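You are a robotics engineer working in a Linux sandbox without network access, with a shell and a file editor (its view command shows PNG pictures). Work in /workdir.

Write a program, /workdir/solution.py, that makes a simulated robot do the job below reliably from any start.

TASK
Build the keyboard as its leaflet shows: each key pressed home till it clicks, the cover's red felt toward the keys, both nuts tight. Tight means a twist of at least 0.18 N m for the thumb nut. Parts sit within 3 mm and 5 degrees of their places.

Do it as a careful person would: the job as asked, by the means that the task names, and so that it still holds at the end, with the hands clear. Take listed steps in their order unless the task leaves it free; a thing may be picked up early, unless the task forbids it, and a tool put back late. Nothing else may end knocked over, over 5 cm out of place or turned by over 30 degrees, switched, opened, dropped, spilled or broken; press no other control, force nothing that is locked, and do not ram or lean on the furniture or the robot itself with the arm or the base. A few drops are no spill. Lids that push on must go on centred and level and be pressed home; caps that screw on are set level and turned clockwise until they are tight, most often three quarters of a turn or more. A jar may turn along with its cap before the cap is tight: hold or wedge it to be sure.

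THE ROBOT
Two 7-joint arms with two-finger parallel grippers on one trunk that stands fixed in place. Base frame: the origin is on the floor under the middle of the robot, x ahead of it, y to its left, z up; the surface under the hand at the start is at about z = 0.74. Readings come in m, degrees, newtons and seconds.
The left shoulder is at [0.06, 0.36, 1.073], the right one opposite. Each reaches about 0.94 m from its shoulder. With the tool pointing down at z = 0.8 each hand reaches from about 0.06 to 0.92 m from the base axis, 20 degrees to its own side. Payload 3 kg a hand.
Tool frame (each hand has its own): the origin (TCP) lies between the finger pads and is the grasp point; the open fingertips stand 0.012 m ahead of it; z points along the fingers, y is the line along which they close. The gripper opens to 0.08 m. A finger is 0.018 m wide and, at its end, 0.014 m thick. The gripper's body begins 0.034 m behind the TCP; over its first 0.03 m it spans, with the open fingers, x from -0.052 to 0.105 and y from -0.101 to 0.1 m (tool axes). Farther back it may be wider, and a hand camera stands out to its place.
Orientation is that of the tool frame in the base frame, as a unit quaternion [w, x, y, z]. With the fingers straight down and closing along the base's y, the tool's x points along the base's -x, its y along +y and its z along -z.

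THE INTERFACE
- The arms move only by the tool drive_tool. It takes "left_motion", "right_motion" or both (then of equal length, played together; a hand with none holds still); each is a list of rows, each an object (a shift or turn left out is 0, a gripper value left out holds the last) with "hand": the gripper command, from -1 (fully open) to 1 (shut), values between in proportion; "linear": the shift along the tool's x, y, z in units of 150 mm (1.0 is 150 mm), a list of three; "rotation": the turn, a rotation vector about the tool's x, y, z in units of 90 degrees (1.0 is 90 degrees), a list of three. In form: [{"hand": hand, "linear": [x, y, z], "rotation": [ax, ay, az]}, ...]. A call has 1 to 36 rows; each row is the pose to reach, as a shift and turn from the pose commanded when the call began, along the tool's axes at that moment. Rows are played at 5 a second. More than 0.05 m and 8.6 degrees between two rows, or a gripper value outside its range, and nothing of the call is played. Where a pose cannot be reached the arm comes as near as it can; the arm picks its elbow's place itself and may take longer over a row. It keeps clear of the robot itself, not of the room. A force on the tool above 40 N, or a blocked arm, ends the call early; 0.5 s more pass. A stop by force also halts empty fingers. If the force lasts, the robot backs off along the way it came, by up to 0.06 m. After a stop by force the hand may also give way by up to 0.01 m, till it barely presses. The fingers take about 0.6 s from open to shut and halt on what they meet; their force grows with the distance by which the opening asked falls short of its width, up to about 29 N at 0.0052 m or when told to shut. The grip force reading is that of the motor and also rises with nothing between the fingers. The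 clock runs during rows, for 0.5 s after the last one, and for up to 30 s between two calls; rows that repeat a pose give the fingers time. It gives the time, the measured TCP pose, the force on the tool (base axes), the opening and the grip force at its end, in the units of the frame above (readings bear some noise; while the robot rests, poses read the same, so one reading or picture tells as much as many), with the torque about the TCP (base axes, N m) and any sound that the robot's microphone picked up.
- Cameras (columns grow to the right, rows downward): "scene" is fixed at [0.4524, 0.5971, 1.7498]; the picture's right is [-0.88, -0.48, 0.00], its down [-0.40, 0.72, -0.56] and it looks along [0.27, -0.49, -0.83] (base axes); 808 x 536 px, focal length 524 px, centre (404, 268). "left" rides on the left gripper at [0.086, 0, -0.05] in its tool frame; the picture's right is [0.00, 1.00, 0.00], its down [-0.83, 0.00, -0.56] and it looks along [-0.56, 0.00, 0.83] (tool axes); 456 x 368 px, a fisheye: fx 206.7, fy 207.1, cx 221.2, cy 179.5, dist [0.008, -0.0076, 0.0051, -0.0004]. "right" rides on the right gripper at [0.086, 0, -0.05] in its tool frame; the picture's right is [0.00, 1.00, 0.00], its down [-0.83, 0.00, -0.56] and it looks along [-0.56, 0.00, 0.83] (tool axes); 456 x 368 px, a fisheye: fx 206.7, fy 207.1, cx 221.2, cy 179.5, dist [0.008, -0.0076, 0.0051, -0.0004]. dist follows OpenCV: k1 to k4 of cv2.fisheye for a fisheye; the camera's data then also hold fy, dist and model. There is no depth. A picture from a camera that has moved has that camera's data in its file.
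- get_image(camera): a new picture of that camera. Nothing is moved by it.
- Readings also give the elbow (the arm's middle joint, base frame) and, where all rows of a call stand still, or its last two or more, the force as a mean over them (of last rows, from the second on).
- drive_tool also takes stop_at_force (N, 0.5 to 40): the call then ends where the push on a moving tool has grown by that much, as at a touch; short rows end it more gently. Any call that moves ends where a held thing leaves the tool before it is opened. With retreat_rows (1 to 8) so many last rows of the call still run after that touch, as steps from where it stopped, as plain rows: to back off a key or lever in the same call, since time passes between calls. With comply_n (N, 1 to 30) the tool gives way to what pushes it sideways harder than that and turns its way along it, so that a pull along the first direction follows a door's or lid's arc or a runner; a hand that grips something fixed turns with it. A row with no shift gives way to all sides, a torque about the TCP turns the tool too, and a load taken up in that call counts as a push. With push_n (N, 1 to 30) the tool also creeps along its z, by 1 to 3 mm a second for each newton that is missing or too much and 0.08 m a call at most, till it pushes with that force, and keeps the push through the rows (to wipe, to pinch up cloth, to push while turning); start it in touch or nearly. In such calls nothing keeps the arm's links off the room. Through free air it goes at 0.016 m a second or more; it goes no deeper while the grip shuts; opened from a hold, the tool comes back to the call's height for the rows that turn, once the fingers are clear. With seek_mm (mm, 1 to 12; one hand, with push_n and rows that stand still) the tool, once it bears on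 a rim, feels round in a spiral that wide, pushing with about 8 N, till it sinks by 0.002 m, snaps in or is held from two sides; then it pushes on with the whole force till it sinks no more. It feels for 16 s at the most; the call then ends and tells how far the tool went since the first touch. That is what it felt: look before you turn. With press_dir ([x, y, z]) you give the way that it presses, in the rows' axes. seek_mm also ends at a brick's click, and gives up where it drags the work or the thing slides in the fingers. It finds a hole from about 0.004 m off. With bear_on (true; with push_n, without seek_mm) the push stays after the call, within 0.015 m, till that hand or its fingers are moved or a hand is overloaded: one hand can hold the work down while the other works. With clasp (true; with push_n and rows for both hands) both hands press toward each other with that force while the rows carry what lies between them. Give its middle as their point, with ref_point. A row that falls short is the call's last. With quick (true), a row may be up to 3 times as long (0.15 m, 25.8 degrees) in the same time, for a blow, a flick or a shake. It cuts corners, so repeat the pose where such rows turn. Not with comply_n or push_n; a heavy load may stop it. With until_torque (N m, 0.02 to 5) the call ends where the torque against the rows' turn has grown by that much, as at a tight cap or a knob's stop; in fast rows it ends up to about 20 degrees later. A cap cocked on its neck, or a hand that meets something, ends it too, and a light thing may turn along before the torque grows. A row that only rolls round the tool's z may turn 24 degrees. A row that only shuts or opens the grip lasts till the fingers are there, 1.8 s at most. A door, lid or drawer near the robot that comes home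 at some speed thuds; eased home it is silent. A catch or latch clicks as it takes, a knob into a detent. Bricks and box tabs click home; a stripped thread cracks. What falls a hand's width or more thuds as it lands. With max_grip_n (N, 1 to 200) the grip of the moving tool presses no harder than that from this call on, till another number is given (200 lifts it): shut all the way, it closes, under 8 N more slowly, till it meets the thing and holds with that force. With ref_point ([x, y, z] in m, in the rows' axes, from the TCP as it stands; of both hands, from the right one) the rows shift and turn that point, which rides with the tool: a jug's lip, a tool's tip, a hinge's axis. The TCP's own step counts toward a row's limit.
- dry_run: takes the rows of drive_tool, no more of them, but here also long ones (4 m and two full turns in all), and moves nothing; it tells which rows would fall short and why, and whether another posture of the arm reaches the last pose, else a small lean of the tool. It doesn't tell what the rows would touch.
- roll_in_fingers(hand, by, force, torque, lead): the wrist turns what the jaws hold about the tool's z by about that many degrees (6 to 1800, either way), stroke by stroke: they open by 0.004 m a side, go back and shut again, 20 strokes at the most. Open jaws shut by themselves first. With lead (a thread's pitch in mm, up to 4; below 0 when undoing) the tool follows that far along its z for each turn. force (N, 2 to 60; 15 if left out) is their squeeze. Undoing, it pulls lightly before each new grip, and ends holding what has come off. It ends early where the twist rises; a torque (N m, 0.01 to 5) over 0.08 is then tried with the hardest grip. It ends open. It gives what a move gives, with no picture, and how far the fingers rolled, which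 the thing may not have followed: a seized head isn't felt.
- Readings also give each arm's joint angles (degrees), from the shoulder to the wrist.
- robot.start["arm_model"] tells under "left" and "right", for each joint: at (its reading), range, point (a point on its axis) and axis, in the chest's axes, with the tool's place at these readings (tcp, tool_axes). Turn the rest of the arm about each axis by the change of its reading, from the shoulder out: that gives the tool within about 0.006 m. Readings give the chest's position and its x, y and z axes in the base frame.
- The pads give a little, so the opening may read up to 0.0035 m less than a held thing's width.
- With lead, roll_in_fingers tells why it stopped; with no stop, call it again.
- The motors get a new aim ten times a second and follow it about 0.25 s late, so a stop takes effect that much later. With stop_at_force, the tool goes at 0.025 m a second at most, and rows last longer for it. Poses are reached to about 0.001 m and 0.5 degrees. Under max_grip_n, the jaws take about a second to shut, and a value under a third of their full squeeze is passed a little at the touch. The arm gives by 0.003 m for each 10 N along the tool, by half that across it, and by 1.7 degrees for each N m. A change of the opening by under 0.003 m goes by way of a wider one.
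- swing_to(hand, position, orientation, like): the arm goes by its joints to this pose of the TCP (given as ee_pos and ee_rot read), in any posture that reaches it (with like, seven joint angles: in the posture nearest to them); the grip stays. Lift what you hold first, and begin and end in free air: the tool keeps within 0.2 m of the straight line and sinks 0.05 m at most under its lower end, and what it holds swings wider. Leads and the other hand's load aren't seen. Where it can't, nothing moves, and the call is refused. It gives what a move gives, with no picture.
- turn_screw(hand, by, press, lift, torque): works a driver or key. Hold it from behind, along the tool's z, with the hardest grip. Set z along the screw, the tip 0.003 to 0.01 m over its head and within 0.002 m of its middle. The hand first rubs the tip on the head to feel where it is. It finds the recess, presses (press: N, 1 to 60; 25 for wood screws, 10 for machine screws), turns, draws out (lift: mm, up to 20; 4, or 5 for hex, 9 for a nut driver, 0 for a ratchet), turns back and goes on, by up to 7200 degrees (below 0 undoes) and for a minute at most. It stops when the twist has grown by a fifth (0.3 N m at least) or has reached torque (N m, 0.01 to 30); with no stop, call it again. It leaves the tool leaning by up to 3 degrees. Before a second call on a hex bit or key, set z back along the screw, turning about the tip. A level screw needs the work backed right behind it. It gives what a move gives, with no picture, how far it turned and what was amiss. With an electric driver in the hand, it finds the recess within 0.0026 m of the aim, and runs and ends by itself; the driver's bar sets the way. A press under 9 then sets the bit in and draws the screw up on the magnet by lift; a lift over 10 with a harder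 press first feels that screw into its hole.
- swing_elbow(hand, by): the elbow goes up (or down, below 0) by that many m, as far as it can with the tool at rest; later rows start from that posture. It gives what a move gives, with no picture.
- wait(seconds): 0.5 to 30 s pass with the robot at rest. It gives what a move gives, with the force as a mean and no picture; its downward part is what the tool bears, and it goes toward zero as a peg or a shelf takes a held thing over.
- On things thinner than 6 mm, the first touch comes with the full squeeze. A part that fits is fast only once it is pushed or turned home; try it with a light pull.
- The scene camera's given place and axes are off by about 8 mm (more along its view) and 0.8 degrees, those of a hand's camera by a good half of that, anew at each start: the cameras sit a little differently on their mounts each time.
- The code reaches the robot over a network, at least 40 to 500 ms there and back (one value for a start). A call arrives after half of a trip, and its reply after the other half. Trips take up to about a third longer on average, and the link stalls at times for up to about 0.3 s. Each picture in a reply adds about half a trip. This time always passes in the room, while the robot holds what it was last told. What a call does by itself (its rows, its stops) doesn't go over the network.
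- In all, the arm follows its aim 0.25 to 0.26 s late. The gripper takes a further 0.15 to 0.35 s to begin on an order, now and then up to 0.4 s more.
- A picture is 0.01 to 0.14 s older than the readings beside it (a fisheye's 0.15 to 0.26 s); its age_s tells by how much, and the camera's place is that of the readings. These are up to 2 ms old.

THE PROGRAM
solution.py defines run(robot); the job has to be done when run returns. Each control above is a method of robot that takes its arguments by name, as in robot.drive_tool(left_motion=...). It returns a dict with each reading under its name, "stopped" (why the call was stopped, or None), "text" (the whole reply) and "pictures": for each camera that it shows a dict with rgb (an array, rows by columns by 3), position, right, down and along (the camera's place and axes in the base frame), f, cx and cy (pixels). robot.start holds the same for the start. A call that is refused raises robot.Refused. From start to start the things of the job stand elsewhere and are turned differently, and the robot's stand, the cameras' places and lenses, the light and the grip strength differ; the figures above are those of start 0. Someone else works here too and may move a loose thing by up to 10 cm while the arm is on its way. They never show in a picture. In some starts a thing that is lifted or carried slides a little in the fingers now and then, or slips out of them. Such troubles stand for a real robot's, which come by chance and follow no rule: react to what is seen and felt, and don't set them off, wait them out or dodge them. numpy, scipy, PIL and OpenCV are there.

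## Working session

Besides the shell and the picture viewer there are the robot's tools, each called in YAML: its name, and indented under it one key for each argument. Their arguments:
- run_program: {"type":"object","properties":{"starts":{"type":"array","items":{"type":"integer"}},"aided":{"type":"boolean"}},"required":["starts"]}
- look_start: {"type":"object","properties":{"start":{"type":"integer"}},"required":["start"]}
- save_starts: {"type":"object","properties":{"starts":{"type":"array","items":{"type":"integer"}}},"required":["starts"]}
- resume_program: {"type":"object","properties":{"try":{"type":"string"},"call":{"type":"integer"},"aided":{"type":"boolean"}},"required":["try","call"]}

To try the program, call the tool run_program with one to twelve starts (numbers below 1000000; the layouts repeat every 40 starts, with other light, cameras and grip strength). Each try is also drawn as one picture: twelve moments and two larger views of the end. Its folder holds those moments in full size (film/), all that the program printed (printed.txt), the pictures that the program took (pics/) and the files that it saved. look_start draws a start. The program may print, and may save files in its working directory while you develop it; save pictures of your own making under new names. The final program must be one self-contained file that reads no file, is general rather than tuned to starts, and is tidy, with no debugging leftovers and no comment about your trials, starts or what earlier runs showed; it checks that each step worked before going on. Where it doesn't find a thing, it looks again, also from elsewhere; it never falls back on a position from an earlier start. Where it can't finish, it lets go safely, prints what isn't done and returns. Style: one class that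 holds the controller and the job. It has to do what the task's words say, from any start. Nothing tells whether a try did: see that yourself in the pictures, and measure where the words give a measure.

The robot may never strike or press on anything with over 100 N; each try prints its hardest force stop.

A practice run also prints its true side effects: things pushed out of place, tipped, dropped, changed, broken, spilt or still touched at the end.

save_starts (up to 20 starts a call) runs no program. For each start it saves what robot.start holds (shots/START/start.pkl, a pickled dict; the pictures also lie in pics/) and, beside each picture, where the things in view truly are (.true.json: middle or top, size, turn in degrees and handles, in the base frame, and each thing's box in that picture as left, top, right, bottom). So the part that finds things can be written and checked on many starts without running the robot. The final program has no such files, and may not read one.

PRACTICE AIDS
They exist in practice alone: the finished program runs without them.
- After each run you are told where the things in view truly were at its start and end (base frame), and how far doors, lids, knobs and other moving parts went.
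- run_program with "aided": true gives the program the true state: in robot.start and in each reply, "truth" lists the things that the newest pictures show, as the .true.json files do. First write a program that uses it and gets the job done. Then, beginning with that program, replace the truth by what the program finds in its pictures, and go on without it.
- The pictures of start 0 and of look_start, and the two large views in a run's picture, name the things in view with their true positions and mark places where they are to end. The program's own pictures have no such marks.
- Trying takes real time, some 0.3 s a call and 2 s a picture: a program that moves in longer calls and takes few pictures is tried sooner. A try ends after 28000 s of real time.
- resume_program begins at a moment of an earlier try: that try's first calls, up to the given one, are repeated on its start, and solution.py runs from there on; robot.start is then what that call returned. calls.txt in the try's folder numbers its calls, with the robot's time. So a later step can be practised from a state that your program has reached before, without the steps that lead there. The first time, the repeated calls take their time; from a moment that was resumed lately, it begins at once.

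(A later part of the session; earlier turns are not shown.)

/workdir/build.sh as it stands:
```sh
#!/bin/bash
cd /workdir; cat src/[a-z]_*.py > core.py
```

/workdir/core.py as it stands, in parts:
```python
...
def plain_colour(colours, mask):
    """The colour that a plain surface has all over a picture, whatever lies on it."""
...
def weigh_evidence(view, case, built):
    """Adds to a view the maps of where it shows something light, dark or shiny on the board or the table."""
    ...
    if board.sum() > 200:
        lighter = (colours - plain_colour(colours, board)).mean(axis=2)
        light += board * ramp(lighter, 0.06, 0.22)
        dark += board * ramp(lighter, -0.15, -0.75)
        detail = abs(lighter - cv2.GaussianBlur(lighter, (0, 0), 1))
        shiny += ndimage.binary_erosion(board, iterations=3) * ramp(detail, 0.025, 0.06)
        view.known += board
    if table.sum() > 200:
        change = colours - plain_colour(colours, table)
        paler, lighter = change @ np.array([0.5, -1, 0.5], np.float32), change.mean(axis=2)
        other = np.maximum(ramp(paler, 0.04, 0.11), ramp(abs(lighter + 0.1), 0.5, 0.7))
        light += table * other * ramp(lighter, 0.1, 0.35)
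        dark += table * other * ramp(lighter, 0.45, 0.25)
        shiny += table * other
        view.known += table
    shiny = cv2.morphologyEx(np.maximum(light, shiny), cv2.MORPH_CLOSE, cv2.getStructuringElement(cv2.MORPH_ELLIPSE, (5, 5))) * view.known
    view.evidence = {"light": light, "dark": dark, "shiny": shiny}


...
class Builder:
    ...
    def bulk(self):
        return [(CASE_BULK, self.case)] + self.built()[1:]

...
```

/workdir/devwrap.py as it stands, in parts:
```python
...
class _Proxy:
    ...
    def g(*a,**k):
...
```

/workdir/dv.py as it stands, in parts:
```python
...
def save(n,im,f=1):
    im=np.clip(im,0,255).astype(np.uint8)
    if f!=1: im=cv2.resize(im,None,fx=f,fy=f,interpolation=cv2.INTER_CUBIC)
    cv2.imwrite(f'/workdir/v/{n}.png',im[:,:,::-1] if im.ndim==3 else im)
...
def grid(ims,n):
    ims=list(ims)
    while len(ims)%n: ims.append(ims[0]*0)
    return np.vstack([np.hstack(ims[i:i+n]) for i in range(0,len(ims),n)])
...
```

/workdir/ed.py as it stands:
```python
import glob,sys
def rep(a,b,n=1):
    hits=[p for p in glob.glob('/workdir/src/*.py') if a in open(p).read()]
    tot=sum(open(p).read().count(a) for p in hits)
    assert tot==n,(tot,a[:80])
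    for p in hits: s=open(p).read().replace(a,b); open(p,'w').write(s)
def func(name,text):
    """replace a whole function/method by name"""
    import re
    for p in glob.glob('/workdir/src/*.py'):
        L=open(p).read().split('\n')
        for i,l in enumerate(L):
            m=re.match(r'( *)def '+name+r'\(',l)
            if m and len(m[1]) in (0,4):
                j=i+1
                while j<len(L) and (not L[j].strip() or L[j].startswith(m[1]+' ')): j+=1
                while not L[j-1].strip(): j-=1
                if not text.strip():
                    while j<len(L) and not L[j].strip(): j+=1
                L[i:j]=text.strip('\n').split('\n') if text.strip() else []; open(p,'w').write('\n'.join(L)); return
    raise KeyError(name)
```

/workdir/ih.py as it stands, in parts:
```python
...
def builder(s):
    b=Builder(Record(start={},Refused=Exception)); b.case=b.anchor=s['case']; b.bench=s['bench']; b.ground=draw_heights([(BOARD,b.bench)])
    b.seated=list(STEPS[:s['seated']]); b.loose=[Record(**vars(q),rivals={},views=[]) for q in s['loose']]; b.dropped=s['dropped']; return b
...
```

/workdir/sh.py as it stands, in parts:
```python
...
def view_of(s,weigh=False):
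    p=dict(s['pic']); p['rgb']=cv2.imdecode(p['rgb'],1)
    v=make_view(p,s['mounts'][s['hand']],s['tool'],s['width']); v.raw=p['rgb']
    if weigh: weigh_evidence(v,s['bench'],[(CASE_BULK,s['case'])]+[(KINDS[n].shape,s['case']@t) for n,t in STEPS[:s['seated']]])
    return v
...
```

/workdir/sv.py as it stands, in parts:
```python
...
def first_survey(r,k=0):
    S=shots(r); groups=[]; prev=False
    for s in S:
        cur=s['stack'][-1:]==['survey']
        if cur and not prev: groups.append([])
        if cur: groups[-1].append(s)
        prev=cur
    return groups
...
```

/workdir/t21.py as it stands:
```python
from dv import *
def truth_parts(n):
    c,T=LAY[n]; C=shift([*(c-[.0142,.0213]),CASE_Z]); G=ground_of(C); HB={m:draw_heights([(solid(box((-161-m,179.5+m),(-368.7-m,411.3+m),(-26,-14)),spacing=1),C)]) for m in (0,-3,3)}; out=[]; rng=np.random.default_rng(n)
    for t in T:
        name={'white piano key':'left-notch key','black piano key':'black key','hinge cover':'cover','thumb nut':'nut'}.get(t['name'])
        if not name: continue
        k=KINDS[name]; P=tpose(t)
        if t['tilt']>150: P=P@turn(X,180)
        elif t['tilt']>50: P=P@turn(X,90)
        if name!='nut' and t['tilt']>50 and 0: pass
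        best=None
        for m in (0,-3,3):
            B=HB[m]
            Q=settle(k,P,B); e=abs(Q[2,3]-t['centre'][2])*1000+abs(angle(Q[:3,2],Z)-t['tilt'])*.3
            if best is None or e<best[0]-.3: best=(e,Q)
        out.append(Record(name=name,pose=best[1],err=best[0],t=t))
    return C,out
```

View /workdir/v/a.png

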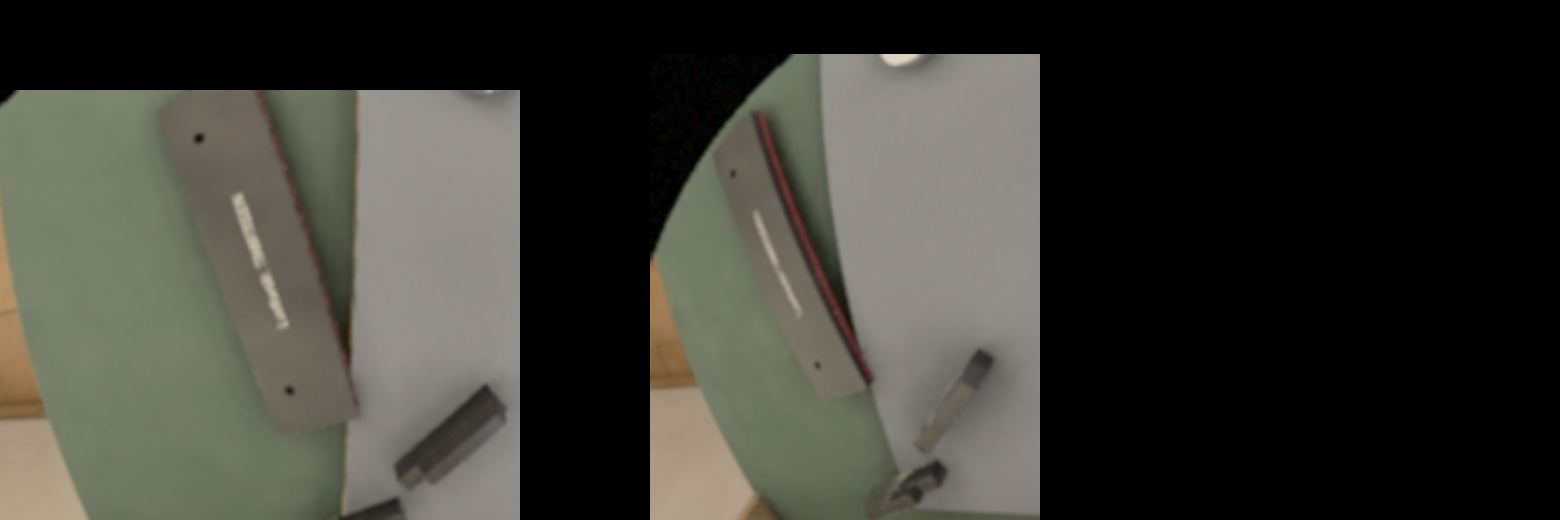

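View /workdir/v/e.png

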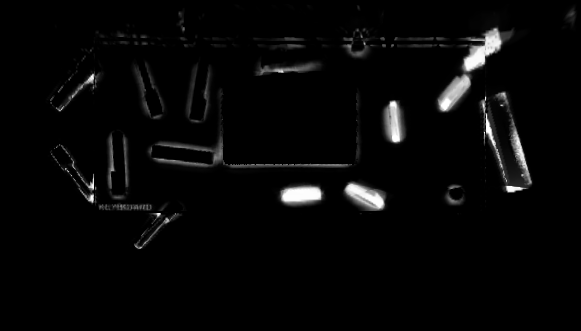

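```bash
cd /workdir; export OMP_NUM_THREADS=1 OPENBLAS_NUM_THREADS=1; cat o1.txt | tail -n +14; cat > sv3.py <<'EOF'
from sv import *
import core
ims=[]
for a in sys.argv[1:]:
    r=a.replace('_','_start'); V=first_survey(r)[0]; b=builder(V[0]); views=[view_of(s) for s in V]
    cap=[]; _pc=plain_colour
    def pc(c,m): p=_pc(c,m); cap.append((c,m,p)); return p
    core.plain_colour=pc
    for v in (views[8],views[9]):
        cap.clear(); weigh_evidence(v,b.bench,b.bulk()); c,m,p=cap[-1]; w=np.array([.5,-1,.5],np.float32)
        ch=c@w; med=np.median(ch[m]); g=lambda x:np.dstack([np.clip(x*m*255,0,255).astype(np.uint8)]*3)
        print(a,'chroma med %.3f'%med,np.round(np.percentile(ch[m]-med,[5,25,75,90,95]),3))
        ims+=[(255*(v.rgb[::2,::2]/255)**.6).astype(np.uint8),g(((c-p)@w)/.2),g((ch-med)/.2),g(v.evidence['dark'])]
save('a',grid(ims,8))
EOF
python sv3.py 017_0 017_8 021_13 021_12
```

```text
21_28 n12 cpu67 
017_0 chroma med -0.196 [-0.02 -0.01  0.04  0.16  0.17]
017_0 chroma med -0.196 [-0.01 -0.01  0.01  0.01  0.03]
017_8 chroma med -0.192 [-0.02 -0.01  0.01  0.14  0.14]
017_8 chroma med -0.190 [-0.02 -0.01  0.01  0.02  0.03]
021_13 chroma med -0.196 [-0.02 -0.01  0.01  0.02  0.11]
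021_13 chroma med -0.194 [-0.02 -0.01  0.01  0.01  0.02]
021_12 chroma med -0.213 [-0.02 -0.01  0.01  0.02  0.03]
021_12 chroma med -0.209 [-0.02 -0.01  0.01  0.02  0.02]
```

View /workdir/v/a.png

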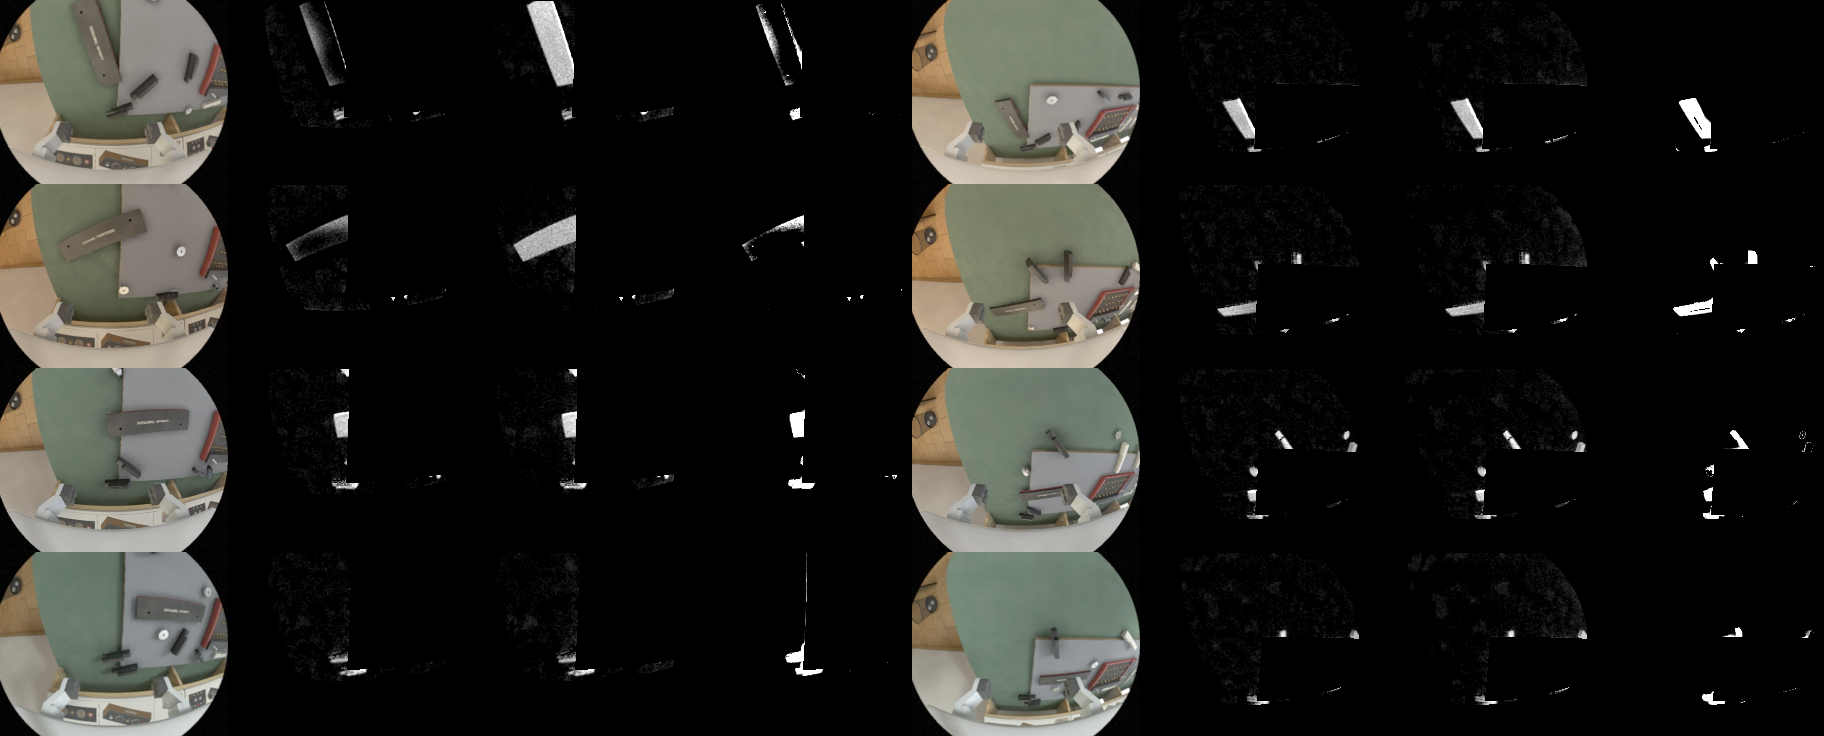

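```bash
cd /workdir; export OMP_NUM_THREADS=1 OPENBLAS_NUM_THREADS=1; cat > e4.py <<'EOF'
from ed import *
rep('''        change = colours - plain_colour(colours, table)
        paler, lighter = change @ np.array([0.5, -1, 0.5], np.float32), change.mean(axis=2)
''','''        hue = colours @ np.array([0.5, -1, 0.5], np.float32)
        paler = hue - np.quantile(hue[table], 0.4)
        lighter = (colours - plain_colour(colours, table & (paler < 0.07))).mean(axis=2)
''')
EOF
python e4.py; ./build.sh; pkill -f sv.py; (nohup python sv.py 2 017_0 017_8 019_0 019_2 019_4 021_12 021_14 > o1.txt 2>&1 &) ; timeout 575 python sv.py 2 019_9 021_13 021_16 021_19 021_7 019_10 > o2.txt 2>&1; cat o1.txt o2.txt
```

```text
17_0 n12 cpu53 
17_8 n12 cpu57 
19_0 n12 cpu39 
19_2 n36 cpu81 
19_4 n12 cpu62 
21_12 n12 cpu85 
19_9 n24 cpu75 
21_13 n12 cpu68 FALSE black [ 859. -393.] b0.37 i0.76/0.15; MISS black [ 175. -376.   -1.] t17
21_16 n12 cpu86 
21_19 n12 cpu39 
21_7 n12 cpu61 
19_10 n12 cpu67 FALSE black [896.  53.] b0.36 i0.87/0.19; MISS black [168.  38.   1.] t0
```

```bash
cd /workdir; export OMP_NUM_THREADS=1 OPENBLAS_NUM_THREADS=1; ./mk.sh; cat mock.py | cut -c1-220; cat mk.sh
```

```text
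import sys,os,importlib.util
from t21 import *
n=int(sys.argv[1]); rng=np.random.default_rng(n); PD=float(sys.argv[2]) if len(sys.argv)>2 else 0
C,parts=truth_parts(n); wn=list(rng.permutation([k for k,_ in STEPS[:8]])); G=draw_heights([(BOARD,C),(solid(*CASE_PIECES,spacing=1),C)])
for p in parts:
    if 'notch' in p.name: p.name=str(wn.pop()); p.pose=settle(KINDS[p.name],p.pose,G,(.03,.006))
PIC=pickle.load(open('shots/0/start.pkl','rb'))['pictures']['left']
S=lambda *a:solid(*a,spacing=.01)
STATIC=[(S(box((-400,300),(-560,600),(-60,-26))),(60,90,65)),(BOARD,(110,110,120)),(STAND,(150,120,80)),(S(*CASE_PIECES[:3]),(120,35,35)),(S(box((-60,61.8),(-95.5,95.5),(-3,-.2)),*CASE_PIECES[3:],box((-60.8,89.5),(99,147
HOLE=S(drum(0,0,2.8,(-.15,.15),sides=8))
class R:
    class Refused(Exception): pass
    def __init__(s):
        s.T={'left':shift([.41,.04,1.055])@POINTING_DOWN,'right':shift([.47,-.28,1.085])@POINTING_DOWN}; s.w={'left':.08,'right':.08}; s.held={}; s.t=0; s.start=dict(s.st(),truth=LAY[n][1])
    def st(s,stopped=None,heard=None):
        d=dict(time_s=s.t,stopped=stopped,heard=heard)
        for h in SIDE: q=Rotation.from_matrix(s.T[h][:3,:3]).as_quat(); d.update({h+'_ee_pos':list(s.T[h][:3,3]),h+'_ee_rot':[q[3],*q[:3]],h+'_width':s.w[h],h+'_wrist_force':[0,0,0],h+'_mean force':[0,0,0],h+'_moment':[0
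        return d
    def dry_run(s,**k): return {}
    def wait(s,**k): return s.st()
    def drop(s,h):
        p,_=s.held.pop(h)
        for k,seat in STEPS:
            if k==p.name and np.linalg.norm((p.pose-C@seat)[:2,3])<.002:
                p.pose=C@seat
                return
        p.pose=settle(KINDS[p.name],p.pose,np.maximum(G,draw_heights([(CASE_BULK,C)]+[(KINDS[q.name].shape,q.pose) for q in parts if q is not p])))
    def drive_tool(s,**k):
        h='left' if 'left_motion' in k else 'right'; T0=s.T[h]; rows=k[h+'_motion']; assert len(rows)<=36; last=T0; s.t+=.5
        for r in rows:
            T=T0@shift(np.array(r.get('linear',[0,0,0]))*.15)@turn(np.array(r.get('rotation',[0,0,0]))*90); m=3 if k.get('quick') else 1; s.t+=.2
            assert gap(T,last)[0]<.05*m and gap(T,last)[1]<8.6*m,gap(T,last)
            if 'stop_at_force' in k:
                tips=hand_points(T[None],s.w[h])[0][0]; H=draw_heights([(KINDS[p.name].shape,p.pose) for p in parts if gap(p.pose,T)[0]<.12 and p is not s.held.get(h,[0])[0]])
                if h in s.held: tips=carry(T@s.held[h][1],KINDS[s.held[h][0].name].shape.corners); H=G*0
                if s.w[h]==0 or h in s.held:
                    if T[2,3]<last[2,3]-1e-4 and (tips[:,2]-np.maximum(height_at(H,tips),np.minimum(height_at(G,tips),.7658))).min()<-.0007: return s.st('force','snap' if s.w[h]==0 and rng.random()<.8 else None)
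                if abs(T[2,3]-last[2,3])<1e-4 and h not in s.held:
                    for p in parts:
                        if gap(p.pose,T)[0]<.12 and room_from(KINDS[p.name].shape,p.pose,T[None],s.w[h])[0]<0: p.pose=shift((T-last)[:3,3])@p.pose
            if 'until_torque' in k and h in s.held:
                p=s.held[h][0]; p.turned=getattr(p,'turned',0)+gap(T,last)[1]
                if p.turned>1900: return s.st('torque')
            s.T[h]=last=T
            if h in s.held:
                s.held[h][0].pose=T@s.held[h][1]
                if rng.random()<PD and T[2,3]>.8 and 'until_torque' not in k: s.drop(h); s.w[h]=0; return s.st('left')
            if 'hand' in r:
                w=(1-r['hand'])*.04
                if h in s.held:
                    if w>s.w[h]: s.drop(h); s.w[h]=w
                    continue
                for p in parts if w<s.w[h] else ():
                    sh=KINDS[p.name].shape; ray=box((-8,0,8),np.arange(-40,40,.2),(0,5,8,11)); L=inverse(T)@p.pose; hit=ray[contains(sh,carry(inverse(L),ray))&(abs(ray[:,1])<s.w[h]/2)]
                    if len(hit) and np.ptp(hit[:,1])>w:
                        if p.name!='nut':
                            a=np.argmax(abs(L[1,1:3]))+1 if abs(L[1,0])<.95 else 0; L=turn_onto(L[:3,a]*np.sign(L[1,a]),Y)@L; hit=ray[contains(sh,carry(inverse(L),ray))]
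                        w=np.ptp(hit[:,1]); s.held[h]=(p,shift(-(hit[:,1].min()+w/2)*Y)@L); p.pose=T@s.held[h][1]; break
                s.w[h]=w
        return s.st()
    def get_image(s,camera):
        P=s.T[camera]@shift(EYE); P[:3,:3]=P[:3,:3]@np.array([[0,1,0],[-.829,0,-.559],[-.559,0,.829]]).T; pic=dict(PIC,position=P[:3,3],right=P[:3,0],down=P[:3,1],along=P[:3,2])
        v=Record(focal=np.array([pic['f'],pic['fy']]),dist=pic['dist'],centre=np.array([pic['cx'],pic['cy']]),pose=camera_pose(pic)); D=rays(v,np.dstack(np.meshgrid(np.arange(456),np.arange(368)))); Zb=np.full((368,456),
        items=[(a,C,c) for a,c in STATIC]+[(KINDS[p.name].shape,p.pose,(200,195,180) if KINDS[p.name].shade!='dark' else (45,45,48)) for p in parts]+[(HOLE,p.pose@shift(q),(10,10,10)) for p in parts for q,_ in KINDS[p.na
        for sh,T,c in items:
            u=project(v,carry(T,np.vstack([sh.points,sh.corners]))); (l,t),(r,b)=np.clip(u.min(0)-2,0,460).astype(int),np.clip(u.max(0)+3,0,460).astype(int)
            if c in((60,90,65),(110,110,120)): l,t,r,b=0,0,456,368
            d=(D[t:b,l:r]@T[:3,:3]).astype(np.float32); e=carry(inverse(T),P[:3,3])
            for pl in np.split(sh.planes,sh.starts[1:]) if d.size else ():
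                nd=d@pl[:,:3].T.astype(np.float32); tt=-(pl[:,:3]@e+pl[:,3]).astype(np.float32)/(nd+1e-9); en=np.where(nd<0,tt,-9); k=en.argmax(2); en=en.max(2); ok=(en<np.where(nd>=0,tt,9).min(2))&(en>0)&(en<Zb[t:b,l:r]
                Zb[t:b,l:r][ok]=en[ok]; im[t:b,l:r][ok]=np.outer((.75+(pl[:,:3]@T[:3,:3].T)@[.08,.05,.25])[k[ok]],c)
        pic['rgb']=np.clip(im+rng.normal(0,1,im.shape),0,255).astype(np.uint8); return {"pictures":{camera:pic},"truth":s.start["truth"]}
os.makedirs(f'mock/{n}',exist_ok=True); os.chdir(f'mock/{n}'); sp=importlib.util.spec_from_file_location('sol','/workdir/solution.py'); sol=importlib.util.module_from_spec(sp); sp.loader.exec_module(sol); sol.run(R())
#!/bin/bash
cd /workdir; ./build.sh; cat core.py devwrap.py $1 > solution.py; python3 -m pyflakes core.py 2>/dev/null; python3 -c "import ast;ast.parse(open('solution.py').read())"
```

```bash
cd /workdir; export OMP_NUM_THREADS=1 OPENBLAS_NUM_THREADS=1; (timeout 300 python mock.py 23 > o1.txt 2>&1 &) ; timeout 300 python mock.py 31 0.001 > o2.txt 2>&1; cat o1.txt o2.txt; for n in 23 31; do grep -c . mock/$n/log.txt; grep -E "CRASH|SETBACK|best_push|do_step" mock/$n/log.txt | cut -c1-150 | tail -12; done
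```

```text
21_14 n12 cpu69 
293
   59.8 #88   best_push = <push right [ 782.5 -108.2  774.6] yaw 0 lean 8 op 0 way 90 len 0.2>  cpu 2
   81.0 #106   best_push = <push right [782.4 -49.3 774.6] yaw -0 lean 8 op 0 way 98 len 0.14>  
  110.4 #126   best_push = <push left [774.3   9.2 774.6] yaw -0 lean 8 op 0 way 90 len 0.055>  
  144.0 #156   best_push = <push left [819.6 118.1 776.4] yaw -160 lean 38 op 80 way 105 len 0.09>  cpu 5
  160.0 #172   best_push = <push left [819.9 122.9 776.3] yaw 7 lean 31 op 0 way 97 len 0.03>  cpu 6
  182.5 #191   best_push = <push left [828.1 286.7 776.2] yaw -173 lean 43 op 0 way -173 len 0.045>  
  198.8 #208  SETBACK in inspect: a right-notch key is not where it was
  215.5 #227   best_push = <push left [774.3  48.8 774.6] yaw -0 lean 8 op 0 way 90 len 0.03>  
  242.3 #249  SETBACK in inspect: the right-notch key is no longer where it was
  262.8 #276    SETBACK in inspect: the both-notch key is no longer where it was
  296.8 #331 do_step right-notch key [ 0.  82.2  9.   0.   0.   0. ]
636
   64.7 #91   best_push = <push right [861.2 -80.9 779.2] yaw -6 lean 24 op 80 way 105 len 0.2>  
   94.8 #112 do_step right-notch key [ 0.  82.2  9.   0.   0.   0. ]
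  125.0 #141 do_step both-notch key [ 0.  58.8  9.   0.   0.   0. ]
  175.7 #183 do_step left-notch key [ 0.  35.2  9.   0.   0.   0. ]
  208.2 #215 do_step right-notch key [ 0.  11.8  9.   0.   0.   0. ]
  249.1 #251 do_step both-notch key [  0.  -11.8   9.    0.    0.    0. ]
  285.7 #284 do_step both-notch key [  0.  -35.2   9.    0.    0.    0. ]
  323.3 #317 do_step no-notch key [  0.  -82.2   9.    0.    0.    0. ]
  421.1 #406 do_step left-notch key [  0.  -58.8   9.    0.    0.    0. ]
  482.6 #465 do_step black key [21.5 70.5 15.   0.   0.   0. ]
  583.0 #535  SETBACK in lower_in: the black key does not go into its place
```

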